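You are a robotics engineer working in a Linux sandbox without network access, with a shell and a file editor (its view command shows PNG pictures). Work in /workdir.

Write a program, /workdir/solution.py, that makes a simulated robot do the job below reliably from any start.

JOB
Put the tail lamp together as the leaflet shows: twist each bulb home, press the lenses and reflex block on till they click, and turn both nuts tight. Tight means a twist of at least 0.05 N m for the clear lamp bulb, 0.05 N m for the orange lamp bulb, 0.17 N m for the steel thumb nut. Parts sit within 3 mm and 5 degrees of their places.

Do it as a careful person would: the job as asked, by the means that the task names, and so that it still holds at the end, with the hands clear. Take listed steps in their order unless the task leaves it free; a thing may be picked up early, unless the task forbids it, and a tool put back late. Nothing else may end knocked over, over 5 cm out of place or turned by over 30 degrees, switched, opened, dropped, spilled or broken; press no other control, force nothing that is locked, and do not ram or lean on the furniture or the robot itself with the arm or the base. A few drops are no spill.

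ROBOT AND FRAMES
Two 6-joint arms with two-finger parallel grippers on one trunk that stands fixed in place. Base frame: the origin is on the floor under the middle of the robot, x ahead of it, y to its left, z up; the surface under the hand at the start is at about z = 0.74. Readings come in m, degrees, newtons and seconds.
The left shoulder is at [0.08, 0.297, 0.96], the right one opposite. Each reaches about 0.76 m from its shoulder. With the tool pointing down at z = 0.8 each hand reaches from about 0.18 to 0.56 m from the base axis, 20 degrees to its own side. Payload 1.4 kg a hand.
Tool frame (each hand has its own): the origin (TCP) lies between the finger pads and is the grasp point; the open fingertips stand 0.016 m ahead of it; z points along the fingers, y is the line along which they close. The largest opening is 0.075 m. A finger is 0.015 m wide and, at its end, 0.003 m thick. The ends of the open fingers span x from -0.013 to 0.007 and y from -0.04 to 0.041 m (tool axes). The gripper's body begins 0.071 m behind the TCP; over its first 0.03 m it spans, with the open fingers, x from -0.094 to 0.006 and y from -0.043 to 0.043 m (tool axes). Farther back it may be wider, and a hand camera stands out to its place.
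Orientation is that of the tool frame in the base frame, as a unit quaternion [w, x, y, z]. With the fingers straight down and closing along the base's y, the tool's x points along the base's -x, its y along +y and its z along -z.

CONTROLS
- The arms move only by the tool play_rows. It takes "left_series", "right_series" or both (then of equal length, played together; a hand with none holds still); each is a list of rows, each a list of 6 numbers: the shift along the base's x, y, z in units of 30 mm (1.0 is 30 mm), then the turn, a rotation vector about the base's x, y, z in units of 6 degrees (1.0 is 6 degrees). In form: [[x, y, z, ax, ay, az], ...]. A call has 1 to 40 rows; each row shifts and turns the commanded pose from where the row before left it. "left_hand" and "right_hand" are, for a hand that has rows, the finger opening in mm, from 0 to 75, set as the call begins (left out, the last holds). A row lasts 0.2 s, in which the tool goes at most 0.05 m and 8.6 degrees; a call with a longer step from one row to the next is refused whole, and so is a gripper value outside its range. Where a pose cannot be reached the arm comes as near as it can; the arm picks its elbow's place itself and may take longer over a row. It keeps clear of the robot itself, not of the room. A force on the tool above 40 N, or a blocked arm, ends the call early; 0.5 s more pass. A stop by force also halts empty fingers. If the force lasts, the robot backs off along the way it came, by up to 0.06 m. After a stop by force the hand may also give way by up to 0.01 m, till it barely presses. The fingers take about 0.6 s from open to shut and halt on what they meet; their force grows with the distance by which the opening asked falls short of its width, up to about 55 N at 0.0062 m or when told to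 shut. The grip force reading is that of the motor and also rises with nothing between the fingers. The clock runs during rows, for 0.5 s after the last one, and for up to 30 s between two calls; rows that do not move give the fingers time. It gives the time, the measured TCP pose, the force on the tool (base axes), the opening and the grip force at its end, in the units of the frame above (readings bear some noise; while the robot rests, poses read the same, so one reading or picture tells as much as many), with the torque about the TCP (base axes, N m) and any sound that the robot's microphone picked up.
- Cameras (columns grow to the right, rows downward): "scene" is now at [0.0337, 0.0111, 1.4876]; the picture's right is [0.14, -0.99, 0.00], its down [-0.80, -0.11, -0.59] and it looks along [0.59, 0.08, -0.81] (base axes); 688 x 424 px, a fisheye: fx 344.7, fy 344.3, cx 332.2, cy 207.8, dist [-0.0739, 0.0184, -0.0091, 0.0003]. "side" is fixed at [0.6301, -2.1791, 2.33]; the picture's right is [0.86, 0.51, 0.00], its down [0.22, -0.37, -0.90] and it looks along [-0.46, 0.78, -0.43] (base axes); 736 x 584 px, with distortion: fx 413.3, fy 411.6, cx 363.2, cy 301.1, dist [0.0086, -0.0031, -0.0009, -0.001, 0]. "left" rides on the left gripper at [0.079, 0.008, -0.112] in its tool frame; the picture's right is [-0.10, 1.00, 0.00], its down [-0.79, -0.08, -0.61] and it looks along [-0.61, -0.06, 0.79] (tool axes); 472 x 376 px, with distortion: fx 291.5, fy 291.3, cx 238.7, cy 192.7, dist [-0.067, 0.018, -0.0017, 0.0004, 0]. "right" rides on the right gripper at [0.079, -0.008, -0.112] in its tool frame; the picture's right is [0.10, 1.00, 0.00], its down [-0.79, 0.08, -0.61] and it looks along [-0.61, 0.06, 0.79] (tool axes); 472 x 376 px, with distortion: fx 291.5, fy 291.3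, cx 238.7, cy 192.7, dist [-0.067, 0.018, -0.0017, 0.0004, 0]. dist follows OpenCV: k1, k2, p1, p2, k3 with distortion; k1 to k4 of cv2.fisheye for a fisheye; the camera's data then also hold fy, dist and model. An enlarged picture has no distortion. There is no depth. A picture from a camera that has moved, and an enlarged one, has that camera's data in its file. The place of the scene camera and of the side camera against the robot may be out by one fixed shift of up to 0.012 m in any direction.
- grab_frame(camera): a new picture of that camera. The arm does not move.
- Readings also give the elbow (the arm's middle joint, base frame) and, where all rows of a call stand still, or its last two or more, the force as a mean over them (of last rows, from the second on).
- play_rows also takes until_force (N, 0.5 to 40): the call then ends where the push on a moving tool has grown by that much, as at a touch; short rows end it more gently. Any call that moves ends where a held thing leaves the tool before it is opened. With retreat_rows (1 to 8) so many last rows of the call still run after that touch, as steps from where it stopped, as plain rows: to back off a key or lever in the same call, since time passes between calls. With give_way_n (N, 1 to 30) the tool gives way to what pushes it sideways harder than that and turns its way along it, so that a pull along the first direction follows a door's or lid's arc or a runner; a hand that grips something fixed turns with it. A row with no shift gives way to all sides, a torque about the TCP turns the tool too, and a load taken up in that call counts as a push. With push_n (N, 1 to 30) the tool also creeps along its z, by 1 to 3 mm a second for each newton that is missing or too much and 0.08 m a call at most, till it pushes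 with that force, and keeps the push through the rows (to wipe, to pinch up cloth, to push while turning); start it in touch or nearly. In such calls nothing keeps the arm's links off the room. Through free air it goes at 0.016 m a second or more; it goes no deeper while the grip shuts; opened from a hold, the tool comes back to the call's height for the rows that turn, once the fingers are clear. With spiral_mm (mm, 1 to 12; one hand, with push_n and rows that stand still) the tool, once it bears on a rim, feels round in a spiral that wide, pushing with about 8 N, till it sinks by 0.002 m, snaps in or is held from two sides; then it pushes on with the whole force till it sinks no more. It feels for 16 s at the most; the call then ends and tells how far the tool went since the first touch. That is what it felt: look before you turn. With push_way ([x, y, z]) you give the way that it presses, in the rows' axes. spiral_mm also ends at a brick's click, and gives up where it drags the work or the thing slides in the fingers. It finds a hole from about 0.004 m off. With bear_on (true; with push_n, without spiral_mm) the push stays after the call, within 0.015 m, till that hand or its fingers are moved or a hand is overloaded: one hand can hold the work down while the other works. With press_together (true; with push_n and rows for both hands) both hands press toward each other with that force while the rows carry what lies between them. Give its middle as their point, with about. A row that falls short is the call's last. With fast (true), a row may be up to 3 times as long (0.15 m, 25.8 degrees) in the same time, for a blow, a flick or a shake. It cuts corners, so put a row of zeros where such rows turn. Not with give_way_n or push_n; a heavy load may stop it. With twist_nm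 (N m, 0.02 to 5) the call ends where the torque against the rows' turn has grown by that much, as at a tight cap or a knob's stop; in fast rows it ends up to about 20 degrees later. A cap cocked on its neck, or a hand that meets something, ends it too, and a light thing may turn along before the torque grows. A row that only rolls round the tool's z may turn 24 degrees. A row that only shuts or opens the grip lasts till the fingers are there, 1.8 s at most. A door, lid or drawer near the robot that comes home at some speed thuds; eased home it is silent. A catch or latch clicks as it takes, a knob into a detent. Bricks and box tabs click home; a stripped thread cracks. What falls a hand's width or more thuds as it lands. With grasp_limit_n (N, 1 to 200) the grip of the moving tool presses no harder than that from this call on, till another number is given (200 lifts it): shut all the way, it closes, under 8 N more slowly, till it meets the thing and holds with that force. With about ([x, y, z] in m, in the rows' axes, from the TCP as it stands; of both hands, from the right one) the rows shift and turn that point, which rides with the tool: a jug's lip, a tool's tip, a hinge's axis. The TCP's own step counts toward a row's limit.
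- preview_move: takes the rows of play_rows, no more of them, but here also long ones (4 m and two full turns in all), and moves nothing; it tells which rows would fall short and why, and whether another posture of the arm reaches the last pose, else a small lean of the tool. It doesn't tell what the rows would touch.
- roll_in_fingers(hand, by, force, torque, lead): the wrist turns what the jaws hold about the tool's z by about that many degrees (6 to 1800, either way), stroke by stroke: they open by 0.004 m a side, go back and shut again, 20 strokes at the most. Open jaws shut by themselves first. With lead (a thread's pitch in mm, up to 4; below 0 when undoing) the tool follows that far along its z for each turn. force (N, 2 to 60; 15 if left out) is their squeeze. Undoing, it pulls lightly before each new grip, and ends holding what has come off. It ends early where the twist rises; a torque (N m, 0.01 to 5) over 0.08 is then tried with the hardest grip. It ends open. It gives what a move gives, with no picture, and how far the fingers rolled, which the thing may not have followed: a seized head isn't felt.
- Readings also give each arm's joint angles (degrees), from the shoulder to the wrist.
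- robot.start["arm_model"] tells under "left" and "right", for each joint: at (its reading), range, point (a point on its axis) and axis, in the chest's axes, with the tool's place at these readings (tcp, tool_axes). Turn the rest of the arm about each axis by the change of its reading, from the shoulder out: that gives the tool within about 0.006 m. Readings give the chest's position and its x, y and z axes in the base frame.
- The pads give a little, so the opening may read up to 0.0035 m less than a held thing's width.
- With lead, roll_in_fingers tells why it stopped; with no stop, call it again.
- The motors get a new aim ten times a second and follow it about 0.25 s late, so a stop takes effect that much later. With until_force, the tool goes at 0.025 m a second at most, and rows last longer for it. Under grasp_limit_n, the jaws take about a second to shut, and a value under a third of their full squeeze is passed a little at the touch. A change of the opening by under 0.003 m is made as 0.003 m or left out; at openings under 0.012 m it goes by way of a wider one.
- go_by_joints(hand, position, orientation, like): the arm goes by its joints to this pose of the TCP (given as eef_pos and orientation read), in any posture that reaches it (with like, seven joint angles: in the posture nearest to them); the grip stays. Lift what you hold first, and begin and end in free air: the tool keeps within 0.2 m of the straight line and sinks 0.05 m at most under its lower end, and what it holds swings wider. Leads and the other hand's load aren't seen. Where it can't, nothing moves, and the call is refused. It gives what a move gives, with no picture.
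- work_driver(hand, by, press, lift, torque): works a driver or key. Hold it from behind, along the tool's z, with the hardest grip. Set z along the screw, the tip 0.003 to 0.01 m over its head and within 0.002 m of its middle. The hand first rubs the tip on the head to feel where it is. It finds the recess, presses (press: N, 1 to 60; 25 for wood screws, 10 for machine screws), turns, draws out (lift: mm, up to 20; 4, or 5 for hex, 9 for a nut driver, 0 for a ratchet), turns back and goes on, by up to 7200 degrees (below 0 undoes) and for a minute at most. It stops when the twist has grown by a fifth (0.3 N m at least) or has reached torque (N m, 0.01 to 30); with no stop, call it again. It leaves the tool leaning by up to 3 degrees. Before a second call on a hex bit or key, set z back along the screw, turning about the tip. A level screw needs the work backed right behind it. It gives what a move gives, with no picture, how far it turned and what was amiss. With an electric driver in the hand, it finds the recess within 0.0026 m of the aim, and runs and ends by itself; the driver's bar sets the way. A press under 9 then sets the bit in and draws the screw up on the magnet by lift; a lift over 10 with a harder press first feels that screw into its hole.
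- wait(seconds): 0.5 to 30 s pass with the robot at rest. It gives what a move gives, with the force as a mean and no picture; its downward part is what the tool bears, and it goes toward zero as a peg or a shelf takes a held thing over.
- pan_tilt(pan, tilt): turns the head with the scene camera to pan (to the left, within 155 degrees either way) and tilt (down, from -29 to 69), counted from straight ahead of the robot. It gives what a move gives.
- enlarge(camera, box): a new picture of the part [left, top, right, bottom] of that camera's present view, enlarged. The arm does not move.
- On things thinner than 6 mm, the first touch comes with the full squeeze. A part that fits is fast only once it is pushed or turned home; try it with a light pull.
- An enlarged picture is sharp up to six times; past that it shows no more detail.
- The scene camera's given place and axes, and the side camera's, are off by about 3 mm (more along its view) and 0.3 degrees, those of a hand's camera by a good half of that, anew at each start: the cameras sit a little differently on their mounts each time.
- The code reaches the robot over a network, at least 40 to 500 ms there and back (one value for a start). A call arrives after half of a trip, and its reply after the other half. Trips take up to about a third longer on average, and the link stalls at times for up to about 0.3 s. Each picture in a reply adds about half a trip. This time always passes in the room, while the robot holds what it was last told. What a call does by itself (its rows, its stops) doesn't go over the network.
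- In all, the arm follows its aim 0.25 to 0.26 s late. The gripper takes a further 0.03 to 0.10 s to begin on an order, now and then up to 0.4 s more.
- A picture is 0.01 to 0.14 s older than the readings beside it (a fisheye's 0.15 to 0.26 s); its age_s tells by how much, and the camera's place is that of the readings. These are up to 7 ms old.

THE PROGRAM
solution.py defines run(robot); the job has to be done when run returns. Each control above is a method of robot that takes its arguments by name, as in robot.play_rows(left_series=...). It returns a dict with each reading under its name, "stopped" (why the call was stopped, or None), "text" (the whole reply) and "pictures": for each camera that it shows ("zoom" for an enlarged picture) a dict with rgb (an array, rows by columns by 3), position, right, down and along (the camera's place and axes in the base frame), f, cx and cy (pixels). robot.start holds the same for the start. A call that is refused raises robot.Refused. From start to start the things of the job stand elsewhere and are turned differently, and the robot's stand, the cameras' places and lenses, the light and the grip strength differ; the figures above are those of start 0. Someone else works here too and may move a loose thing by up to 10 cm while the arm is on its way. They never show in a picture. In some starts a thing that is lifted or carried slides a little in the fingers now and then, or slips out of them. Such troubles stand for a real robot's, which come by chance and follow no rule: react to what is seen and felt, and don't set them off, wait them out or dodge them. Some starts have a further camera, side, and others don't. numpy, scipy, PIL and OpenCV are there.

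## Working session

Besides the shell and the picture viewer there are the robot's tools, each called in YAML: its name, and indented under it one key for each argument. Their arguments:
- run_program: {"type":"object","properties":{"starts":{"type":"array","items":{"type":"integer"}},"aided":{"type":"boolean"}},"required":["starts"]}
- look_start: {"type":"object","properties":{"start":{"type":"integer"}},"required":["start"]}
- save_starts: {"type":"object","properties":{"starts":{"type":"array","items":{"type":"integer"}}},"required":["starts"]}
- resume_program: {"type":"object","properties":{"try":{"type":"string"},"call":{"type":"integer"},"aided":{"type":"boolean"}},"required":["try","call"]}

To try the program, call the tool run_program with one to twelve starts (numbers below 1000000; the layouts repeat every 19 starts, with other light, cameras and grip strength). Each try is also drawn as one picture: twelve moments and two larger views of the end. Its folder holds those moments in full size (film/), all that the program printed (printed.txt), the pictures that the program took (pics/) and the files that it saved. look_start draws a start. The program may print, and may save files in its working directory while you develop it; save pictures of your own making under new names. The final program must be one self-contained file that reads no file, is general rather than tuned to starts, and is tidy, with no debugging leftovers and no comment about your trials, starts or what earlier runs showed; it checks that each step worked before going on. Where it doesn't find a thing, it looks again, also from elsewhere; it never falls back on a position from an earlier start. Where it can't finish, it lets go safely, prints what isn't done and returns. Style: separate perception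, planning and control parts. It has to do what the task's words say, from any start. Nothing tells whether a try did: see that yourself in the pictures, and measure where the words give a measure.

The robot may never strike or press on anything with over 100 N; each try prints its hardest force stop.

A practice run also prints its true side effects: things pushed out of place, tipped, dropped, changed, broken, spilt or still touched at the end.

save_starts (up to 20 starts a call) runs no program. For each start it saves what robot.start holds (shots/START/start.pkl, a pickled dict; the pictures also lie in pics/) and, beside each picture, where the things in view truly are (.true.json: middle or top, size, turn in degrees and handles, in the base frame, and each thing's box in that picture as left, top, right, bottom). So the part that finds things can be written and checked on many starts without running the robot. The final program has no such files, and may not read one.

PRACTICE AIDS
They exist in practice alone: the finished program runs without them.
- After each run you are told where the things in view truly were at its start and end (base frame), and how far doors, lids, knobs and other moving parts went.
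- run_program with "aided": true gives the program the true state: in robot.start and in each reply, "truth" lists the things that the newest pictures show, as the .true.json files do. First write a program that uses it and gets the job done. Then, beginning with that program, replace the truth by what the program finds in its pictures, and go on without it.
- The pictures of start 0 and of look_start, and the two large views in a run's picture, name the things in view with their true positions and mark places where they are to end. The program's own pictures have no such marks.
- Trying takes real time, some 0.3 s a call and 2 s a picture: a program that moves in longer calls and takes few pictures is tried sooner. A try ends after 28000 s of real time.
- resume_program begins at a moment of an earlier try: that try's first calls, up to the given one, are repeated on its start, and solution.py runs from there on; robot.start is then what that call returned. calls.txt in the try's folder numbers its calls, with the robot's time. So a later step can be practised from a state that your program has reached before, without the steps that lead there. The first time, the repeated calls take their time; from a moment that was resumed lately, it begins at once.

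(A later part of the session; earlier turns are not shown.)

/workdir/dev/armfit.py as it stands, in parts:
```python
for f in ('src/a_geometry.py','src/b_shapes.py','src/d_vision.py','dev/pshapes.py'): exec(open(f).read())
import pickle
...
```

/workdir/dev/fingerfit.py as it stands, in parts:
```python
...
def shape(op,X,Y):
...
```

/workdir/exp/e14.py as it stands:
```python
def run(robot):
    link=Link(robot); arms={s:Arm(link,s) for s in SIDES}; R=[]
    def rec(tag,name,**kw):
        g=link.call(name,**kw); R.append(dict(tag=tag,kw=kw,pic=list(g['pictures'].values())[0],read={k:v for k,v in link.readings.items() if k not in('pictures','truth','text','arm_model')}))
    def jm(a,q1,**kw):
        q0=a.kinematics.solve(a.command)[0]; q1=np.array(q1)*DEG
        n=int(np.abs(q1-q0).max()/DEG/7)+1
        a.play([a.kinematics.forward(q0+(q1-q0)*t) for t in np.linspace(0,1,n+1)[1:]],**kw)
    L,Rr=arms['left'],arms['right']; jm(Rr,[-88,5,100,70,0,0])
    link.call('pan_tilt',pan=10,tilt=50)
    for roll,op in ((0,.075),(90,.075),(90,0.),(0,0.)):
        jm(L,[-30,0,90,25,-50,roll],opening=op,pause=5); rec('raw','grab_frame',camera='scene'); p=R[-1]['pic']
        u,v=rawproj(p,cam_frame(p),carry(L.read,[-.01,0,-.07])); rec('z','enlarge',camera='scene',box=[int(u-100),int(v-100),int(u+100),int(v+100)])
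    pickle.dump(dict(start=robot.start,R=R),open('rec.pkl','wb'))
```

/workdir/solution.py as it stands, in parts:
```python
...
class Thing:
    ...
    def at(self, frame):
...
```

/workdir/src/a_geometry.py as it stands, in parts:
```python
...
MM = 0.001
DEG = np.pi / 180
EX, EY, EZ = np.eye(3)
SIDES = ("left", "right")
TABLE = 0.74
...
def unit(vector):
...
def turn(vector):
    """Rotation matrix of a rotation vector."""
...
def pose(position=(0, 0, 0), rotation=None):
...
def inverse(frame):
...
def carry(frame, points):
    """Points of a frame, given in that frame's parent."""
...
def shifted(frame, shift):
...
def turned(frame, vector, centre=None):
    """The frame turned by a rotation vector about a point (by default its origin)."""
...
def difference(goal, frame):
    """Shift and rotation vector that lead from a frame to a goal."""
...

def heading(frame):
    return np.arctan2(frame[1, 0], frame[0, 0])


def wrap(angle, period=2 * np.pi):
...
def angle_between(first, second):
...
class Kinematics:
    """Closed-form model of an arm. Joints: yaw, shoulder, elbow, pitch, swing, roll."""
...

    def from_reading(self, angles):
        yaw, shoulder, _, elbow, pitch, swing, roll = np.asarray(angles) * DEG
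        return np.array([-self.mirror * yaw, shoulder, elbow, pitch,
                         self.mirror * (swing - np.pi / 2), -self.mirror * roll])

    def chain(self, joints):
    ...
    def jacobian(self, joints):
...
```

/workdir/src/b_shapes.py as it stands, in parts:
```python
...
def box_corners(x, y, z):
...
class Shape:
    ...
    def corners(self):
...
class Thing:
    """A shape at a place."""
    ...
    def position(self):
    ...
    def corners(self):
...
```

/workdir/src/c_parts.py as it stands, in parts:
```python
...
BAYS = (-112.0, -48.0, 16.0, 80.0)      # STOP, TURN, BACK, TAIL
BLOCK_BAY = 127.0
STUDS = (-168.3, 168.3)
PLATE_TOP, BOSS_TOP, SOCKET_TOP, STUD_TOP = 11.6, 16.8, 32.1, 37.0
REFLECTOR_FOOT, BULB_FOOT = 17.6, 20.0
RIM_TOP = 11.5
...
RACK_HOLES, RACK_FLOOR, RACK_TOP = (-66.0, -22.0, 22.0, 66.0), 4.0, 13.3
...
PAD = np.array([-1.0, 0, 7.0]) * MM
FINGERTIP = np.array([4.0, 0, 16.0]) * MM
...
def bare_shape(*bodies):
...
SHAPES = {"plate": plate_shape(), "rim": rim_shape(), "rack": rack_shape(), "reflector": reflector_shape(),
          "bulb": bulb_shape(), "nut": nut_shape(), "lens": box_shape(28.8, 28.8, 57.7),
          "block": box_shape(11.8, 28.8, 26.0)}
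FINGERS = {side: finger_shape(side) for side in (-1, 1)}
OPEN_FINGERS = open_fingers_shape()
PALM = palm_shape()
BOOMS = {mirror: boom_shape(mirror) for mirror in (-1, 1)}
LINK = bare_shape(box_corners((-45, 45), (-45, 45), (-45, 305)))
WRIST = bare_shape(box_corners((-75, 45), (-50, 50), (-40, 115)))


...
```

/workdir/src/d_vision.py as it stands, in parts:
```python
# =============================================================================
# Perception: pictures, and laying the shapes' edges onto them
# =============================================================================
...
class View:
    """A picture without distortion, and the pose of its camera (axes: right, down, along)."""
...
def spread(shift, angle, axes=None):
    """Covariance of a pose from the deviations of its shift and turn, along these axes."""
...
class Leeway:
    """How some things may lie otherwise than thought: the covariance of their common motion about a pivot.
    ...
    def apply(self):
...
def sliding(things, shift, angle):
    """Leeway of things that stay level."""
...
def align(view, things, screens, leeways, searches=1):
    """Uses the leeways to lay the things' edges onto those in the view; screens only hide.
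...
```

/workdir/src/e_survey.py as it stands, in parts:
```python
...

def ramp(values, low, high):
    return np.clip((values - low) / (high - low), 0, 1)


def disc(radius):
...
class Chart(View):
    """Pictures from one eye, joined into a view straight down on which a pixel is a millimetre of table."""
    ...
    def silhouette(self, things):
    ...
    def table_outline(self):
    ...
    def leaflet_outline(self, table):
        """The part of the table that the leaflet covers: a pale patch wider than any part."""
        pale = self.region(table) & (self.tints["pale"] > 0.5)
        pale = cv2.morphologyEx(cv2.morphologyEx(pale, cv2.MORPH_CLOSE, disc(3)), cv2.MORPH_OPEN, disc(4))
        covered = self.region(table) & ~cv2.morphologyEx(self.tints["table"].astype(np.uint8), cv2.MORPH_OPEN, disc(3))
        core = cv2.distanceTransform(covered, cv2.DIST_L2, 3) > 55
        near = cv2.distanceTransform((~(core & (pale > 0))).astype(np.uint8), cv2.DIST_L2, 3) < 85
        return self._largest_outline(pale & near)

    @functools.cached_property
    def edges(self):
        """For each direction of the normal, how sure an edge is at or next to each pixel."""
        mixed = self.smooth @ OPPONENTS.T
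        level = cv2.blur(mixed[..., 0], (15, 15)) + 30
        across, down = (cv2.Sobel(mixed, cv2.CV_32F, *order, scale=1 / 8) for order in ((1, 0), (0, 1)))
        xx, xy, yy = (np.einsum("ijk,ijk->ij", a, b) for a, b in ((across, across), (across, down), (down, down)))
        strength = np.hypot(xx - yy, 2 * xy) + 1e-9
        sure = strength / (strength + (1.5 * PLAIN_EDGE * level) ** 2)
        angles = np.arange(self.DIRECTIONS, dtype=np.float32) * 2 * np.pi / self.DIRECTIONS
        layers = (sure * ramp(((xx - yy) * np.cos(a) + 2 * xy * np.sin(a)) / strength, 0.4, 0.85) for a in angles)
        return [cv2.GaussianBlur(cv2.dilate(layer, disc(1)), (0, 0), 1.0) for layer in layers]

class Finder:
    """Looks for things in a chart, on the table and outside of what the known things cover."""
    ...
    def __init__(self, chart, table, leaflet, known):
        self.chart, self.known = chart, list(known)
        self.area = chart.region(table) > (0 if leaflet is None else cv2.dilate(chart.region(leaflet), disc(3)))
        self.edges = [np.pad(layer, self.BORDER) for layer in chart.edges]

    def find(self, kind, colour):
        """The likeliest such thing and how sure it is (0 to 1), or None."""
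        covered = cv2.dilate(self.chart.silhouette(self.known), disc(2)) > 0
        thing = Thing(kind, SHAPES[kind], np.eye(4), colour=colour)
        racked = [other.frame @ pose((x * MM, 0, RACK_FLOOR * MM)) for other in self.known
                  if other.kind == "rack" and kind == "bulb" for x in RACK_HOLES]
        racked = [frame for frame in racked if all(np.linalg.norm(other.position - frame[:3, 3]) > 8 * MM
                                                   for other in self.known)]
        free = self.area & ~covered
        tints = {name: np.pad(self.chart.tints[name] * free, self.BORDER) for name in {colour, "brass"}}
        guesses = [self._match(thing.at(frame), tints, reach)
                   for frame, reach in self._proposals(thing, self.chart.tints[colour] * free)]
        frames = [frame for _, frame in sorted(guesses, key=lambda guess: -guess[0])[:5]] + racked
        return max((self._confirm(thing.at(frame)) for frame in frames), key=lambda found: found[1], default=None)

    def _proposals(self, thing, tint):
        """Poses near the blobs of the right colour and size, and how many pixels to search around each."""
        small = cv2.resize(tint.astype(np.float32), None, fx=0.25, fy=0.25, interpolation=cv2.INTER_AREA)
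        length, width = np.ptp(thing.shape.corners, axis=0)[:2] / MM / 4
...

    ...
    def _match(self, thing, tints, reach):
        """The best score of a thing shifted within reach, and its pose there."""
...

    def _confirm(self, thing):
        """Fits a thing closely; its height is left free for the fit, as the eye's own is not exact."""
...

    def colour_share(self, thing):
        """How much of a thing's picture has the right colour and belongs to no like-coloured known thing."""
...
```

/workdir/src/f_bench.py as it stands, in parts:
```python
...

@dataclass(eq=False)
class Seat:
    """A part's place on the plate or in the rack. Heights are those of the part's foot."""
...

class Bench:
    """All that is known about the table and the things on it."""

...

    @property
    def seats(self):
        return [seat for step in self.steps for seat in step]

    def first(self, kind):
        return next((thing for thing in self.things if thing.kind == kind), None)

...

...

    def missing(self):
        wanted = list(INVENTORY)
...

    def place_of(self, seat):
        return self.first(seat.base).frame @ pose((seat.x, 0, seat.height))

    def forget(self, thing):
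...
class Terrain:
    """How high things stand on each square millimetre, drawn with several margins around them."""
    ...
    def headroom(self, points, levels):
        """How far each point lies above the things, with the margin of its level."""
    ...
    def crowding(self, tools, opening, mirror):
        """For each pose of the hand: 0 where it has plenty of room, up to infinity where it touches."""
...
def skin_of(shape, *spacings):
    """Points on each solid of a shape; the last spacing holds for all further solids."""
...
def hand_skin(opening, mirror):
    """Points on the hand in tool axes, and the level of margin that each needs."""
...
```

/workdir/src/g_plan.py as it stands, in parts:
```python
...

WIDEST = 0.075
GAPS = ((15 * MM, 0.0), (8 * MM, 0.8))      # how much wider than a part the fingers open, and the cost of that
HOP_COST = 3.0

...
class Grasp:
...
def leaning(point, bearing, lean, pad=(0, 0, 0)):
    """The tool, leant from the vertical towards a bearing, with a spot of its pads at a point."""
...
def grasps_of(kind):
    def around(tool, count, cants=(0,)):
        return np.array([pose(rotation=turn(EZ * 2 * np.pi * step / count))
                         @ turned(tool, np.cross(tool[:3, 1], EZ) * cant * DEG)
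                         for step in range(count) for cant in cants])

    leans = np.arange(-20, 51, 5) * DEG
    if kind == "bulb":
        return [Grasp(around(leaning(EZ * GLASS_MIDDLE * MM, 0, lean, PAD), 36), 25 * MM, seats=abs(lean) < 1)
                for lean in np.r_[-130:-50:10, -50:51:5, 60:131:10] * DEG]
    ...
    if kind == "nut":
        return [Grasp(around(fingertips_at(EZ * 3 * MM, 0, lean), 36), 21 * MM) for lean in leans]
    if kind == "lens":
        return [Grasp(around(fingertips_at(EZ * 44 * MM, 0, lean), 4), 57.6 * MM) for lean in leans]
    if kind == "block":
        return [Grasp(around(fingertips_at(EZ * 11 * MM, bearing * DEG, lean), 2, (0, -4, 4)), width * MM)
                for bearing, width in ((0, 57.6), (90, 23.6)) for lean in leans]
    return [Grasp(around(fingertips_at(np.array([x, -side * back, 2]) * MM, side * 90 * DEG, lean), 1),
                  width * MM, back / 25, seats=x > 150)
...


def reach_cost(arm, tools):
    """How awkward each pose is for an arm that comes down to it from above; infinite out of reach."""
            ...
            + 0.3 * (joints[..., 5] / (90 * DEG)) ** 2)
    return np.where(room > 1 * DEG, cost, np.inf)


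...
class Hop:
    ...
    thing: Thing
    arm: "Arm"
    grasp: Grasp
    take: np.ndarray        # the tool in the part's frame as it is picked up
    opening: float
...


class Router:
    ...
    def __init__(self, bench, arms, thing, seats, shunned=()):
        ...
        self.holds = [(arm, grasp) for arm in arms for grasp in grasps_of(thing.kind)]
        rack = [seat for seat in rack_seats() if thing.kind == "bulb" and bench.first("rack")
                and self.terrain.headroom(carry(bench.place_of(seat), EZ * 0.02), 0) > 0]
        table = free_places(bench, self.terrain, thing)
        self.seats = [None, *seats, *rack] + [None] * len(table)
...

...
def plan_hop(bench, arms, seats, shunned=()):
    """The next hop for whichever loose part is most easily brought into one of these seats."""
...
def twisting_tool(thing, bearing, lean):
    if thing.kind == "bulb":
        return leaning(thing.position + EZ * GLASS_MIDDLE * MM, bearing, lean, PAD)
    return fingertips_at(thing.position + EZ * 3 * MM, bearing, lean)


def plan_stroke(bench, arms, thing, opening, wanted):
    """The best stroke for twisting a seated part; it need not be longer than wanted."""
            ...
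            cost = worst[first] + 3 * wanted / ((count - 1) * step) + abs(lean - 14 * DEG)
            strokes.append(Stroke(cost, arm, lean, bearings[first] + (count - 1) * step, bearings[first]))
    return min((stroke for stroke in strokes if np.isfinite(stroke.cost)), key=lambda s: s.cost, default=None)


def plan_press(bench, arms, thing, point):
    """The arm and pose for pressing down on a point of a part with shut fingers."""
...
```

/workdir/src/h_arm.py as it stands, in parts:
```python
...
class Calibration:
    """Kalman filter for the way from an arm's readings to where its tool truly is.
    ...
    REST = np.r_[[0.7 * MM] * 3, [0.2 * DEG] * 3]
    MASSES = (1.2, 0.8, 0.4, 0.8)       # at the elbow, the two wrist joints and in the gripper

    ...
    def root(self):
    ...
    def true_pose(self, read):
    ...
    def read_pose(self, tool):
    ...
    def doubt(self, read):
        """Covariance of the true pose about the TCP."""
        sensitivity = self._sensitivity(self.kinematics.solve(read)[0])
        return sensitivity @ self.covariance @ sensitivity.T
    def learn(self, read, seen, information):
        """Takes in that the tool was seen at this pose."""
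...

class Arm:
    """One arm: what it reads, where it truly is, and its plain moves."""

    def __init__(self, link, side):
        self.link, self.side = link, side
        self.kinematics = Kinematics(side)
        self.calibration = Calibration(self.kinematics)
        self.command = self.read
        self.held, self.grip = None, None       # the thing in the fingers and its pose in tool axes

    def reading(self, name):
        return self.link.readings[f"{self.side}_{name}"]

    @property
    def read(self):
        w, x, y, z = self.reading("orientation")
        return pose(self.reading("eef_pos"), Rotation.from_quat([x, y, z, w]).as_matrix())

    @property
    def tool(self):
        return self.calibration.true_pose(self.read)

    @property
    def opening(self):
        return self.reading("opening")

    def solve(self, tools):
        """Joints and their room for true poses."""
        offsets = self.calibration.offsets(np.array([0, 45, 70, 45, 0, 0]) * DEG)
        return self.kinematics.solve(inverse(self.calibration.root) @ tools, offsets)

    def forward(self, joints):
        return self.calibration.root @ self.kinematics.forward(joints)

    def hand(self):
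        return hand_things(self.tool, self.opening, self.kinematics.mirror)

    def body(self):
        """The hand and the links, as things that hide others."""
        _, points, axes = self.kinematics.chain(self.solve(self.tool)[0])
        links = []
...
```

```bash
cd /workdir && python - <<'E'
import re
def sub(f,a,b,n=1):
    s=open(f).read(); assert a in s,(f,a); open(f,'w').write(s.replace(a,b,n))
sub('src/a_geometry.py','''def heading(frame):''','''def straight(start, end, stride):
    """Poses on the way from one pose to another, no farther apart than a stride; the start is left out."""
    shift, angle = difference(end, start)
    count = int(max(np.linalg.norm(shift) / stride, np.linalg.norm(angle) / (6 * DEG))) + 1
    return [turned(shifted(start, shift * share), angle * share) for share in np.arange(1, count + 1) / count]


def heading(frame):''')
sub('src/c_parts.py','''FINGERS = {''','''SYMMETRY = {"rim": 1, "block": 2, "lens": 4, "reflector": 36, "bulb": 36, "nut": 36}
FINGERS = {''')
s=open('src/c_parts.py').read()
s=s.replace('''LINK = bare_shape(box_corners((-45, 45), (-45, 45), (-45, 305)))
WRIST = bare_shape(box_corners((-75, 45), (-50, 50), (-40, 115)))
''','')
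s+='''

def spins(kind):
    """The turns about its own axis that leave a part as it was."""
    return np.array([pose(rotation=turn(EZ * 2 * np.pi * step / SYMMETRY[kind])) for step in range(SYMMETRY[kind])])
'''
open('src/c_parts.py','w').write(s)

s=open('src/e_survey.py').read()
a=s.index('    def find(self'); b=s.index('    def _proposals')
s=s[:a]+'''    def find(self, kind, colour, hints=()):
        """The likeliest such thing and how sure it is (0 to 1); hints are further poses to try."""
        thing = Thing(kind, SHAPES[kind], np.eye(4), colour=colour)
        free = self.area & (cv2.dilate(self.chart.silhouette(self.known), disc(2)) == 0)
        tints = {name: np.pad(self.chart.tints[name] * free, self.BORDER) for name in {colour, "brass"}}
        guesses = [self._match(thing.at(frame), tints, reach)
                   for frame, reach in self._proposals(thing, self.chart.tints[colour] * free)]
        frames = [frame for _, frame in sorted(guesses, key=lambda guess: -guess[0])[:5]]
        found = [(other, self.confirm([other])) for other in map(thing.at, [*frames, *hints])]
        return max(found, key=lambda pair: pair[1], default=(thing, 0.0))

'''+s[b:]
a=s.index('    def _confirm'); b=s.index('    def colour_share')
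s=s[:a]+'''    def confirm(self, group):
        """Fits a group of things closely, and tells how sure it is that they are there."""
        first = group[0]
        ray = np.r_[unit(first.middle - self.chart.eye), 0, 0, 0]
        nearer = Leeway(group, first.middle, np.outer(ray, ray) * (10 * MM) ** 2)
        doubt = max(first.doubt, 2 * MM)
        slide = sliding(group, doubt, 2 * doubt / first.shape.radius)
        fit = align(self.chart, group, [thing for thing in self.known if thing not in group], [slide, nearer])
        if fit.support() > SURE:
            slide.apply()
        return fit.support() * (min(self.colour_share(first) / 0.45, 1) if len(group) == 1 else 1)

'''+s[b:]
s=s.replace('''        self.edges = [np.pad(layer, self.BORDER) for layer in chart.edges]
''','''
    @functools.cached_property
    def edges(self):
        return [np.pad(layer, self.BORDER) for layer in self.chart.edges]
''').replace('''

def ramp(''','''
SURE = 0.52      # the score from which on a thing counts as seen


def ramp(''',1)
open('src/e_survey.py','w').write(s)

s=open('src/f_bench.py').read()
a=s.index('@dataclass(eq=False)\nclass Seat'); b=s.index('class Bench')
s=s[:a]+'''@dataclass(frozen=True)
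class Levels:
    """Heights of a part's foot on its way into a seat."""
    mouths: tuple       # where it can catch
    release: float      # where the hand lets go
    rest: float         # where it then lies
    home: float         # where it is once it is fast

    @staticmethod
    def of(mouths, release, rest, home):
        return Levels(tuple(mouth * MM for mouth in mouths), release * MM, rest * MM, home * MM)


LEVELS = {"reflector": Levels.of([SOCKET_TOP], *[REFLECTOR_FOOT] * 3),
          "bulb": Levels.of([SOCKET_TOP], BULB_FOOT, BULB_FOOT, BULB_FOOT - 2),
          "lens": Levels.of([REFLECTOR_FOOT + 22.6, BOSS_TOP], PLATE_TOP + 1.2, PLATE_TOP + 1.2, PLATE_TOP),
          "block": Levels.of([BOSS_TOP], PLATE_TOP + 1.2, PLATE_TOP + 1.2, PLATE_TOP),
          "rim": Levels.of([PLATE_TOP + 57.7], PLATE_TOP + 29, PLATE_TOP, PLATE_TOP),
          "nut": Levels.of([STUD_TOP], STUD_TOP - 7, STUD_TOP - 7, PLATE_TOP + RIM_TOP + 0.5)}


@dataclass(eq=False)
class Seat:
    """A part's place on the plate or in the rack."""
    name: str
    kind: str
    colour: str
    x: float
    levels: Levels
    base: str = "plate"
    thing: Thing = None
    fast: bool = False


def lamp_steps():
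    """The leaflet's steps in their order; the seats of one step may be filled in any order."""
    def seats(kind, places):
        return [Seat(f"{name} {kind}", kind, colour, x * MM, LEVELS[kind]) for name, x, colour in places]

    def bays(*colours):
        return [place for place in zip(("STOP", "TURN", "BACK", "TAIL"), BAYS, colours) if place[2]]

    return [seats("reflector", bays(*["grey"] * 4)),
            seats("bulb", bays(None, "orange", None, None)),
            seats("bulb", bays("clear", None, "clear", "clear")),
            seats("lens", bays("red", "orange", "clear", "red")),
            seats("block", [("reflex", BLOCK_BAY, "red")]),
            seats("rim", [("lamp", 0, "grey")]),
            seats("nut", zip(("left", "right"), STUDS, ["grey"] * 2))]


def rack_seats():
    levels = Levels.of([RACK_TOP], *[RACK_FLOOR] * 3)
    return [Seat("rack's hole", "bulb", "any", x * MM, levels, "rack") for x in RACK_HOLES]


'''+s[b:]
s=s.replace('''    def place_of(self, seat):
        return self.first(seat.base).frame @ pose((seat.x, 0, seat.height))
''','''    def place_of(self, seat, height=None):
        """The pose of a part in a seat, by default at the height at which it is let go."""
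        return self.first(seat.base).frame @ pose((seat.x, 0, seat.levels.release if height is None else height))

    def free_holes(self):
        return [seat for seat in rack_seats() if self.first("rack")
                and all(np.linalg.norm(thing.position - self.place_of(seat)[:3, 3]) > 12 * MM for thing in self.things)]
''').replace('''    def missing(self):''','''    @property
    def groups(self):
        """The things, gathered into those that move together."""
        return [self.lamp] * bool(self.plate) + [[thing] for thing in self.loose]

    def missing(self):''')
open('src/f_bench.py','w').write(s)

s=open('src/g_plan.py').read()
s=s.replace('''    def around(tool, count, cants=(0,)):
        return np.array([pose(rotation=turn(EZ * 2 * np.pi * step / count))
                         @ turned(tool, np.cross(tool[:3, 1], EZ) * cant * DEG)
                         for step in range(count) for cant in cants])
''','''    def around(tool, cants=(0,)):
        return np.vstack([spins(kind) @ turned(tool, np.cross(tool[:3, 1], EZ) * cant * DEG) for cant in cants])
''').replace('PAD), 36)','PAD))').replace('lean), 36)','lean))').replace('lean), 4)','lean))').replace('lean), 2, (0','lean), (0').replace('lean), 1)','lean))')
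s=s.replace('''        rack = [seat for seat in rack_seats() if thing.kind == "bulb" and bench.first("rack")
                and self.terrain.headroom(carry(bench.place_of(seat), EZ * 0.02), 0) > 0]
''','''        rack = bench.free_holes() if thing.kind == "bulb" else []
''')
s=s.replace('''@dataclass
class Stroke:''','''def plan_leave(bench, arm, place):
    """How best to leave the held part at a place: the cost, the part's spin there and the opening."""
    terrain, turns = Terrain(bench, [arm.held]), spins(arm.held.kind)
    tools = place @ turns @ inverse(arm.grip)
    reach, options = reach_cost(arm, tools, 0.0) + 8 * np.abs(tools[:, 2, 1]), []
    tools[:, 2, 3] += 2 * MM
    for gap, price in (*GAPS, (5 * MM, 1.6), (3.2 * MM, 2.4)):
        opening = min(arm.opening + gap, WIDEST)
        costs = reach + price + np.minimum(terrain.crowding(tools, opening, arm.mirror), 20 + gap / MM)
        options.append((costs.min(), turns[costs.argmin()], opening))
    return min(options, key=lambda option: option[0])


def plan_path(bench, arm, goal, opening):
    """Poses that lead the hand up, over everything and down to a goal, no higher than need be."""
    terrain, start = Terrain(bench, [arm.held]), arm.tool
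    skin = hand_skin(opening, arm.mirror)[0]
    if arm.held:
        skin = np.vstack([skin, carry(arm.grip, np.vstack(skin_of(arm.held.shape, 14)))])
    for height in min(start[2, 3], goal[2, 3]) + np.arange(0, 0.2, 0.012):
        first, last = (arm.nearest_joints(shifted(end, EZ * max(height - end[2, 3], 0))) for end in (start, goal))
        rows = int(np.linalg.norm((last - first) / (np.array([4, 4, 6, 8, 8, 8]) * DEG))) + 1
        tools = np.array([arm.forward(joints) for joints in np.linspace(first, last, 4 * rows + 1)])
        points = skin @ tools[:, :3, :3].transpose(0, 2, 1) + tools[:, None, :3, 3]
        if terrain.headroom(points, -1).min() > 6 * MM and points[..., 2].min() > TABLE + 20 * MM:
            return [*straight(start, tools[0], 15 * MM), *tools[::4], *straight(tools[-1], goal, 12 * MM)]
    return None


@dataclass
class Stroke:''')
s=s.replace('def reach_cost(arm, tools):','def reach_cost(arm, tools, least_room=1 * DEG):').replace('room > 1 * DEG, cost','room > least_room, cost')
open('src/g_plan.py','w').write(s)

s=open('src/h_arm.py').read()
s=s[:s.index('class Arm:')].replace('''WIDEST = 0.075
STILL = [0.0] * 6
''','''

class Mishap(Exception):
    """A step that went otherwise than planned."""


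class Link:
    """The line to the robot: keeps the newest readings and what has been heard."""

    def __init__(self, robot):
        self.robot, self.readings, self.heard = robot, dict(robot.start), ""

    def call(self, name, **arguments):
        try:
            reply = getattr(self.robot, name)(**arguments)
        except self.robot.Refused as refusal:
            raise Mishap(f"{name} was refused: {refusal}") from refusal
        self.readings.update(reply)
        self.heard += str(reply.get("heard", ""))
        return reply
''').replace('====\n\n\n\nclass Mishap','====\n\n\nclass Mishap')
s=s.replace('''        """Covariance of the true pose about the TCP."""
''','''        """Covariance of the true pose about the TCP, after a move."""
        self.covariance[16:19, 16:19] += np.eye(3) * self.PLAY ** 2
''').replace('''    MASSES =''','''    PLAY = 0.8 * MM
    MASSES =''')
s+='''class Arm:
    """One arm: what it reads, where it truly is, and its plain moves."""

    SLACK = np.array([0.25, 0.45, 0.05, 0.05, 0.15, 0.12]) * DEG     # by which friction makes the joints trail
    STIFFNESS = np.array([80.0, 80, 80, 10, 10, 10])                 # N m a radian

    def __init__(self, link, side):
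        self.link, self.side = link, side
        self.kinematics = Kinematics(side)
        self.mirror = self.kinematics.mirror
        self.calibration = Calibration(self.kinematics)
        self.command, self.aim = self.read, self.joints     # the pose last sent, and the joints meant by it
        self.held, self.grip = None, None                   # the thing in the fingers, and its pose in tool axes

    def reading(self, name):
        return self.link.readings[f"{self.side}_{name}"]

    @property
    def read(self):
        w, x, y, z = self.reading("orientation")
        return pose(self.reading("eef_pos"), Rotation.from_quat([x, y, z, w]).as_matrix())

    @property
    def joints(self):
        return self.kinematics.solve(self.read)[0]

    @property
    def tool(self):
        return self.calibration.true_pose(self.read)

    @property
    def opening(self):
        return self.reading("opening")

    @property
    def lag(self):
        """By how much the hand stays behind its aim in a clockwise turn."""
        return difference(self.read, self.kinematics.forward(self.aim))[1][2]

    def solve(self, tools):
        """Joints and their room for true poses."""
        offsets = self.calibration.offsets(np.array([0, 45, 70, 45, 0, 0]) * DEG)
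        return self.kinematics.solve(inverse(self.calibration.root) @ tools, offsets)

    def nearest_joints(self, tool):
        return self.kinematics.within_limits(self.solve(tool)[0], -5 * DEG)

    def forward(self, joints):
        return self.calibration.root @ self.kinematics.forward(joints)

    def screens(self):
        """The parts of the hand that its own camera sees."""
        tool = self.tool
        return [Thing("hand", FINGERS[side], tool @ pose(EY * side * self.opening / 2), 1.2 * MM)
                for side in (-1, 1)] + [Thing("hand", PALM, tool, 2 * MM)]

    def drive(self, aims, opening=None, pause=1, **options):
        """Leads the joints through these readings, a row each. Tells whether a twist ended the move."""
        rows = []
        for aim in aims:
            aim = self.kinematics.within_limits(aim, 0.5 * DEG)
            command = self.kinematics.forward(aim + self.SLACK * np.clip((aim - self.aim) / (0.02 * DEG), -1, 1))
            shift, angle = difference(command, self.command)
            count = int(max(np.linalg.norm(shift) / 0.049, np.linalg.norm(angle) / (8.5 * DEG))) + 1
            rows += [(np.r_[shift / 0.03, angle / (6 * DEG)] / count).tolist()] * count
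            self.command, self.aim = command, aim
        rows += [[0.0] * 6] * pause
        if opening is not None:
            options[f"{self.side}_hand"] = float(np.clip(opening, 0, WIDEST) / MM)
        for first in range(0, len(rows), 40):
            before = self.opening
            reply = self.link.call("play_rows", **{f"{self.side}_series": rows[first:first + 40]}, **options)
            trouble = reply["stopped"] or ("a pose is out of reach" if "out of reach" in reply["text"] else "")
            if self.held and ("left the tool" in trouble or self.opening < min(before / 2, 8 * MM)):
                trouble, self.held = f"the {self.held.kind} slipped out of the fingers", None
            if trouble:
                self.command, self.aim = self.read, self.joints
                if "torque grew" in trouble:
                    return True
                raise Mishap(trouble)
        return False

    def follow(self, tools, trim=False, **options):
        """Leads the tool through true poses; with trim, the joints' present miss is made up for."""
        miss = self.aim - self.joints if trim else 0
        return self.drive([self.kinematics.solve(self.calibration.read_pose(tool))[0] + miss for tool in tools],
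                          **options)

    def creep(self, goal, stride=6 * MM):
        """A short, straight and exact move."""
        self.follow(straight(self.tool, goal, stride), trim=True)

    def rise(self, height):
        self.follow(straight(self.tool, shifted(self.tool, EZ * height), 10 * MM), pause=0)

    def set_fingers(self, opening, force=200):
        self.drive([], opening, pause=2, grasp_limit_n=force)

    def press(self, force):
        """Bears down with a force on what the tool touches."""
        joints = self.joints
        aim = joints - force * self.kinematics.jacobian(joints)[2] / self.STIFFNESS
        self.drive(np.linspace(self.aim, aim, 5)[1:], pause=3)
'''
open('src/h_arm.py','w').write(s)
sub('src/a_geometry.py','''    def from_reading(self, angles):
        yaw, shoulder, _, elbow, pitch, swing, roll = np.asarray(angles) * DEG
        return np.array([-self.mirror * yaw, shoulder, elbow, pitch,
                         self.mirror * (swing - np.pi / 2), -self.mirror * roll])
''','''    def within_limits(self, joints, margin):
        return np.clip(joints, self.LOW + margin, self.HIGH - margin)
''')
E
cat > src/i_eyes.py <<'E'
# =============================================================================
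# Control: looking
# =============================================================================


def camera_frame(picture):
    left, _, right = np.linalg.svd(np.stack([picture["right"], picture["down"], picture["along"]], axis=1))
    return pose(picture["position"], left @ right)


class Camera:
    """Takes pictures without distortion."""

    def __init__(self, link, name):
        picture = link.readings["pictures"][name]
        self.link, self.name, self.frame = link, name, camera_frame(picture)
        self.size = np.array(picture["rgb"].shape[1::-1])
        self.focal, self.centre = picture["f"], np.array([picture["cx"], picture["cy"]])
        self.fisheye, self.bulge = picture.get("model") == "fisheye", picture.get("dist", [0.0])[0]

    def view(self, frame, point=None, width=None):
        """The whole picture, or a part of it, so many pixels wide, around a point."""
        corner, size = np.zeros(2), self.size
        if point is not None:
            local = carry(inverse(frame), point)
            slope = np.hypot(*local[:2]) / local[2]
            slope = np.arctan(slope) if self.fisheye else slope
            pixel = self.centre + self.focal * slope * (1 + self.bulge * slope ** 2) * unit(local[:2])
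            size = np.minimum(width * (np.ones(2) if self.fisheye else self.size / self.size[0]), self.size)
            corner = np.clip(pixel - size / 2, 0, self.size - size)
        box = np.r_[corner, corner + size].astype(int).tolist()
        return View(self.link.call("enlarge", camera=self.name, box=box)["pictures"]["zoom"], frame)


class Overseer:
    """Keeps track of the things on the table with the scene camera. The arms have to be out of its way."""

    RANGE = np.array([(0.12, -0.85), (1.0, 0.75)])
    COARSE = (300, [(0.52, 0.3), (0.52, -0.3)])
    FINE = (190, [(0.74, 0.54), (0.7, 0.17), (0.7, -0.17), (0.74, -0.54),
                  (0.38, 0.46), (0.38, 0.14), (0.38, -0.14), (0.38, -0.46)])
    GAZES = ((0, 60), (25, 50), (-25, 50))

    def __init__(self, link, bench):
        self.link, self.bench, self.camera = link, bench, Camera(link, "scene")
        self.gazes = 0

    def view(self, point, width):
        return self.camera.view(self.camera.frame, point, width)

    def _views(self, width, spots):
        return [self.view((x, y, TABLE), width) for x, y in spots]

    def _finder(self, views):
        chart, bench = Chart(views, *self.RANGE), self.bench
        if bench.table is None:
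            bench.table = chart.table_outline()
            if bench.table is None:
                raise Mishap("the table is not to be seen")
            bench.leaflet = chart.leaflet_outline(bench.table)
        return Finder(chart, bench.table, bench.leaflet, bench.things)

    def look_anew(self):
        """Turns the head another way, finds out how high the camera truly is, and takes stock."""
        pan, tilt = self.GAZES[self.gazes % len(self.GAZES)]
        self.gazes += 1
        self.link.call("pan_tilt", pan=pan, tilt=tilt)
        self.link.call("wait", seconds=0.5)
        self.camera.frame = camera_frame(self.link.call("grab_frame", camera="scene")["pictures"]["scene"])
        views = self._views(*self.FINE)
        finder = self._finder(views)
        if not self.bench.things:
            self._search(finder)
        if self.bench.things:
            eye = Leeway(self.bench.things, finder.chart.eye, spread([0, 0, 10 * MM], [0.2 * DEG, 0.2 * DEG, 0]))
            common = sliding(self.bench.things, 10 * MM, 0.3 * DEG)
            both = Leeway(self.bench.things, common.pivot, spread(10 * MM, 0.3 * DEG))
            slides = [sliding(group, 4 * MM, 1 * DEG) for group in self.bench.groups]
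            align(finder.chart, self.bench.things, [], [both, *slides])
            self.camera.frame = inverse(both.motion) @ self.camera.frame
            for slide in slides:
                slide.apply()
        for view in views:
            view.frame = self.camera.frame
        self._verify(self._finder(views))
        self._search(self._finder(views))

    def take_stock(self):
        """Makes sure of the known things' places, and looks for those that are missing."""
        if not self.bench.missing() and not self._doubtful(self._finder(self._views(*self.COARSE))):
            return
        finder = self._finder(self._views(*self.FINE))
        self._verify(finder)
        self._search(finder)

    def _doubtful(self, finder):
        doubtful = [group[0] for group in self.bench.groups if finder.confirm(group) < SURE]
        for thing in self.bench.things:
            thing.doubt = thing.doubt if thing in doubtful else 1 * MM
        return doubtful

    def _verify(self, finder):
        for thing in self._doubtful(finder):
            if thing is self.bench.plate:
                self._follow_lamp(finder)
            elif thing.kind != "rack":
                self.bench.forget(thing)
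        finder.known = list(self.bench.things)

    def _follow_lamp(self, finder):
        finder.known = self.bench.loose
        plate = finder.find("plate", "grey")[0]
        moved = [thing.at(plate.frame @ inverse(self.bench.plate.frame) @ thing.frame) for thing in self.bench.lamp]
        if finder.confirm(moved) > SURE:
            for thing, there in zip(self.bench.lamp, moved):
                thing.frame = there.frame

    def _search(self, finder):
        bench = self.bench
        for kind, colour in bench.missing():
            seats = bench.free_holes() if kind == "bulb" else []
            thing, score = finder.find(kind, colour, [bench.place_of(seat) for seat in seats])
            if score > SURE:
                bench.things.append(thing)
                finder.known.append(thing)


class HandEye:
    """Finds out with a hand's camera where the hand is among the things, and how it holds a part."""

    def __init__(self, link, bench, arm):
        self.bench, self.arm, self.camera = bench, arm, Camera(link, arm.side)
        self.mount = inverse(arm.read) @ self.camera.frame

    def view(self, point=None, width=None):
        return self.camera.view(self.arm.tool @ self.mount, point, width)

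    def learn_mount(self):
        """Corrects the camera's place on the hand by the wide open fingers; tells whether they showed well."""
        view, tool = self.view(), self.arm.tool
        fingers = Thing("hand", OPEN_FINGERS, tool)
        leeway = Leeway([fingers], view.eye, spread(2 * MM, 0.2 * DEG))
        support = align(view, [fingers], [], [leeway]).support()
        if support > 0.7:
            self.mount = inverse(tool) @ inverse(leeway.motion) @ view.frame
        return support > 0.85

    def _fit(self, view, focus, freedom, doubt):
        arm = self.arm
        groups = sorted((group for group in self.bench.groups
                         if arm.held not in group and (focus in group or any(map(view.may_show, group)))),
                        key=lambda group: focus not in group)
        things = [thing for group in groups for thing in group]
        leeways = [sliding(group, group[0].doubt, 1.5 * group[0].doubt / group[0].shape.radius) for group in groups]
        if freedom is not None:
            leeways.insert(0, Leeway([focus], focus.position, freedom))
        leeways.insert(0, Leeway(things, arm.tool[:3, 3], doubt))
        screens = arm.screens() + ([replace(arm.held, frame=arm.tool @ arm.grip, swell=2 * MM)] if arm.held else [])
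        return align(view, things, screens, leeways, searches=2), leeways

    def locate(self, focus, freedom=None):
        """Brings the hand's pose and the things' places into agreement with a picture.

        The focus has to show; freedom is a covariance by which it may lie otherwise than its group."""
        arm, view, tries = self.arm, self.view(), []
        doubt = arm.calibration.doubt(arm.read)
        for scale, shift in ((2, 1.2), (6, 3), (1, 0.3), (16, 7)):
            tries.append(self._fit(view, focus, freedom, scale * doubt + spread(shift * MM, 0.1 * shift * DEG)))
            if min(tries[-1][0].support(), tries[-1][0].support([focus]) + 0.1) > 0.8:
                break
        fit, (eye, *leeways) = max(tries, key=lambda found: found[0].support() + 0.3 * found[0].support([focus]))
        if min(fit.support(), fit.support([focus])) < 0.45:
            raise Mishap(f"the {focus.kind} does not show where it should be")
        information = np.linalg.inv(np.linalg.inv(fit.information / 6 + np.eye(6)) + spread(0.3 * MM, 0.2 * DEG))
        arm.calibration.learn(arm.read, inverse(eye.motion) @ arm.tool, information)
        for leeway in reversed(leeways):
            leeway.apply()

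    def inspect(self):
        """Measures how the held part sits in the fingers."""
        arm, tool = self.arm, self.arm.tool
        part = arm.held.at(tool @ arm.grip)
        view, tries = self.view(part.middle, 80 + 5 * part.shape.radius / MM), []
        play = 2.0 if SYMMETRY[part.kind] > 4 else 0.5
        for scale in (1, 3):
            leeway = Leeway([part], carry(tool, PAD), spread(np.array([2, 0.7, 2]) * scale * MM,
                                                             np.array([play, 4, play]) * scale * DEG, tool[:3, :3]))
            tries.append((align(view, [part], arm.screens(), [leeway]).support(), leeway))
            if tries[-1][0] > 0.8:
                break
        support, leeway = max(tries, key=lambda found: found[0])
        if support < 0.45:
            raise Mishap(f"the {part.kind} does not sit in the fingers as it should")
        arm.grip = inverse(tool) @ leeway.motion @ part.frame
E
python - <<'E'
s=open('/workdir/src/i_eyes.py').read()
s=s.replace('''            eye = Leeway(self.bench.things, finder.chart.eye, spread([0, 0, 10 * MM], [0.2 * DEG, 0.2 * DEG, 0]))
            common = sliding(self.bench.things, 10 * MM, 0.3 * DEG)
            both = Leeway(self.bench.things, common.pivot, spread(10 * MM, 0.3 * DEG))
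''','''            eye = Leeway(self.bench.things, finder.chart.eye, spread(10 * MM, 0.3 * DEG))
''').replace('[both, *slides]','[eye, *slides]').replace('both.motion','eye.motion')
open('/workdir/src/i_eyes.py','w').write(s)
E
cat > src/j_skills.py <<'E'
# =============================================================================
# Control: what one hand does, guided by its camera
# =============================================================================

GRIP_FORCE = {"reflector": 45, "bulb": 45, "lens": 45, "block": 45, "nut": 200, "rim": 200}
TIGHT_LAG = {"bulb": 1.7 * DEG, "nut": 2.8 * DEG}       # the wrist gives by a degree for 0.125 N m
THREAD_PITCH = 1 * MM
# Where to try a part that catches on a mouth: along the camera's line of sight, and across it.
FEELING = np.array([(0, 0), (0, 0), (1.4, 0), (-1.4, 0), (2.8, 0), (-2.8, 0), (0, 1.3), (0, -1.3)]) * MM


class Hand:
    """An arm with its camera. Each skill checks its outcome and raises a Mishap if that is amiss."""

    def __init__(self, link, bench, side):
        self.link, self.bench = link, bench
        self.arm = Arm(link, side)
        self.eye = HandEye(link, bench, self.arm)
        self.parked = False

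    def travel(self, goal, opening=None):
        path = plan_path(self.bench, self.arm, goal, max(opening or 0, self.arm.opening))
        if path is None:
            raise Mishap(f"the {self.arm.side} hand has no free way")
        self.parked = False
        self.arm.follow(path, opening=opening)

    def outstretched(self, bearing, reach, height, lean=0.0, aside=0.0):
        """A pose of the tool at some bearing and reach from the arm's root."""
        place = self.arm.kinematics.root * [1, 1, 0] + turn(EZ * bearing) @ [reach, 0, height]
        return leaning(place, bearing + aside, lean)

    def park(self):
        """Takes the arm out of the way of the other one and of the scene camera."""
        if not self.parked:
            self.travel(self.outstretched(88 * DEG * self.arm.mirror, 0.26, 0.98))
            self.parked = True

    def calibrate(self):
        """Learns where the camera and the tool truly are, from a few looks at the plate."""
        plate, mounted = self.bench.plate, False
        way = plate.position - self.arm.kinematics.root
        for reach, height, lean, aside in ((0.42, 0.93, 15, 0), (0.47, 0.89, 25, 25), (0.44, 0.88, 15, -25)):
            self.travel(self.outstretched(np.arctan2(way[1], way[0]), reach, height, lean * DEG, aside * DEG), WIDEST)
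            mounted = mounted or self.eye.learn_mount()
            self.eye.locate(plate)

    def close_in(self, focus, local, heights, tolerance, spot=PAD):
        """Comes down by these heights over a pose in the focus' frame till a spot of the tool is right above it."""
        arm = self.arm
        for height in heights:
            goal, tool = shifted(focus.frame @ local, EZ * height), arm.tool
            miss = carry(goal, spot) - carry(tool, spot)
            aligned = np.linalg.norm(difference(goal, tool)[1]) < 0.8 * DEG
            if aligned and np.linalg.norm(miss[:2]) < tolerance and abs(miss[2]) < 1.5 * MM + height / 20:
                return
            arm.creep(shifted(tool, miss) if aligned else goal)
            self.eye.locate(focus)

    def pick(self, hop):
        arm, thing = self.arm, hop.thing
        self.travel(shifted(thing.frame @ hop.take, EZ * 50 * MM), hop.opening)
        self.eye.locate(thing)
        self.close_in(thing, hop.take, np.array([28, 26, 24]) * MM, 2 * MM)
        self.close_in(thing, hop.take, np.array([1, 0, 0]) * MM, 1.2 * MM)
        arm.set_fingers(0, GRIP_FORCE[thing.kind])
        if abs(arm.opening + 1 * MM - hop.grasp.width) > 3 * MM:
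            arm.set_fingers(hop.opening)
            raise Mishap(f"the fingers missed the {thing.kind}")
        grip = inverse(arm.tool) @ thing.frame
        arm.held, arm.grip = thing, shifted(grip, -EY * carry(grip @ hop.take, PAD)[1])
        arm.rise(25 * MM)
        self.eye.inspect()

    def let_go(self, opening, frame):
        """Leaves the held part, which is then taken to lie at a frame."""
        arm, thing = self.arm, self.arm.held
        thing.frame, thing.doubt, arm.held = frame, 3 * MM, None
        arm.set_fingers(opening)
        arm.rise(40 * MM)

    def put_down(self, place):
        arm = self.arm
        cost, spin, opening = plan_leave(self.bench, arm, place)
        if np.isinf(cost):
            raise Mishap(f"the {arm.held.kind} cannot be put down there")
        goal = place @ spin @ inverse(arm.grip)
        self.travel(shifted(goal, EZ * 25 * MM))
        arm.creep(shifted(goal, -EZ * 1.5 * MM))
        self.let_go(opening, place @ spin)

    def insert(self, seat):
        """Brings the held part down into a seat and leaves it there."""
        arm, thing, base, levels = self.arm, self.arm.held, self.bench.first(seat.base), seat.levels
        cost, spin, opening = plan_leave(self.bench, arm, self.bench.place_of(seat))
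        if np.isinf(cost):
            raise Mishap(f"the {seat.name} is out of reach with this grip")
        local = pose(EX * seat.x) @ spin
        self.travel(shifted(base.frame @ local @ inverse(arm.grip), EZ * (levels.mouths[0] + 22 * MM)))
        self.eye.locate(base)
        self.eye.inspect()
        self.link.heard = ""
        for mouth in levels.mouths:
            self._pass_mouth(base, local, mouth, max(mouth - 8 * MM, levels.release - 3 * MM))
        for _ in range(3):
            height = self._foot_height()
            if height < levels.release + 1.5 * MM:
                break
            arm.creep(shifted(arm.tool, EZ * (levels.release - 1.5 * MM - height)), 4 * MM)
            self.eye.locate(base)
        else:
            raise Mishap(f"the {thing.kind} sticks on its way down")
        self.let_go(opening, shifted(base.frame @ local, EZ * levels.rest))

    def _foot_height(self):
        return (self.arm.tool @ self.arm.grip)[2, 3] - TABLE

    def _pass_mouth(self, base, local, mouth, depth):
        """Lines the held part up just above a mouth and lowers it, anew till it goes in."""
        arm = self.arm
        sight = unit(arm.tool[:3, :3] @ self.eye.mount[:3, 2] * [1, 1, 0])
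        for along, across in FEELING:
            aim = shifted(local, (along * sight + across * np.cross(EZ, sight)) @ base.frame[:3, :3])
            aim = aim @ inverse(arm.grip)
            self.close_in(base, aim, mouth + np.array([5, 3.5, 2.5, 2, 1.5]) * MM, 0.6 * MM, arm.grip[:3, 3])
            miss = (base.frame @ aim @ arm.grip - arm.tool @ arm.grip)[:3, 3]
            arm.creep(shifted(arm.tool, miss + EZ * depth), 4 * MM)
            self.eye.locate(base)
            self.eye.inspect()
            if self._foot_height() < mouth - 2.2 * MM:
                return
            arm.rise(10 * MM)
            self.eye.locate(base)
        raise Mishap(f"the {arm.held.kind} does not go into its seat")

    def check_seated(self, seat, height):
        """Makes sure that the part in a seat stands straight at about this height."""
        thing, plate = seat.thing, self.bench.plate
        local = inverse(plate.frame) @ thing.frame
        try:
            self.eye.locate(thing, spread(np.array([0.7, 0.7, 3]) * MM, np.array([2, 2, 0.5]) * DEG))
            seen = inverse(plate.frame) @ thing.frame
        finally:
            thing.frame = plate.frame @ local
        if abs(seen[2, 3] - height) > 2.5 * MM or angle_between(seen[:3, 2], EZ) > 8 * DEG:
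            raise Mishap(f"the {seat.name} does not sit as it should")

    def press(self, thing, tool):
        """Presses on a part ever harder; tells whether it clicked."""
        arm, plate = self.arm, self.bench.plate
        local = inverse(plate.frame) @ tool
        self.travel(shifted(tool, EZ * 25 * MM), 0.0)
        self.eye.locate(plate)
        self.close_in(plate, local, np.array([6, 4]) * MM, 2 * MM, FINGERTIP)
        arm.creep(shifted(plate.frame @ local, -EZ * 3 * MM), 4 * MM)
        for force in (12, 20, 27, 33):
            if not self.clicked:
                arm.press(force)
        arm.press(0)
        arm.rise(30 * MM)
        return self.clicked

    @property
    def clicked(self):
        return "snap" in self.link.heard or "click" in self.link.heard

    def twist(self, seat, stroke, most):
        """Turns a seated part clockwise, stroke by stroke, till it is tight."""
        arm, thing, plate, total = self.arm, seat.thing, self.bench.plate, 0.0

        def arc(start, end, lift=0.0):
            bearings = np.linspace(start, end, int(abs(end - start) / (7.5 * DEG)) + 2)[1:]
            return [shifted(twisting_tool(thing, bearing, stroke.lean), EZ * lift) for bearing in bearings]

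        self.travel(arc(stroke.start, stroke.start, 40 * MM)[0], stroke.opening)
        self.eye.locate(plate)
        self.close_in(plate, inverse(plate.frame) @ arc(stroke.start, stroke.start)[0], [22 * MM, 20 * MM], 1.5 * MM)
        tight = False
        while not tight and total < most:
            if total:
                arm.follow(arc(stroke.end, stroke.start, 2 * MM))
                self.eye.locate(plate)
            self.close_in(plate, inverse(plate.frame) @ arc(stroke.start, stroke.start)[0], [1 * MM] * 2, 2 * MM)
            arm.creep(arc(stroke.start, stroke.start)[0])
            arm.set_fingers(0, GRIP_FORCE[thing.kind])
            if arm.opening < 15 * MM:
                raise Mishap(f"the fingers missed the {seat.name}")
            tight, angle = self._stroke(arc, stroke, TIGHT_LAG[thing.kind])
            arm.set_fingers(stroke.opening)
            total += max(angle, 5 * DEG)
            room = thing.position[2] - TABLE - seat.levels.home
            thing.frame = shifted(thing.frame, -EZ * (room if tight else min(room, THREAD_PITCH * angle / 2 / np.pi)))
        arm.rise(35 * MM)
        if not tight:
            raise Mishap(f"the {seat.name} does not get tight")

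    def _stroke(self, arc, stroke, tight_lag):
        """Turns the gripped part freely, and by small steps where it resists. Tells if it is tight, and the angle."""
        arm, bearing, small_steps = self.arm, stroke.start, 0
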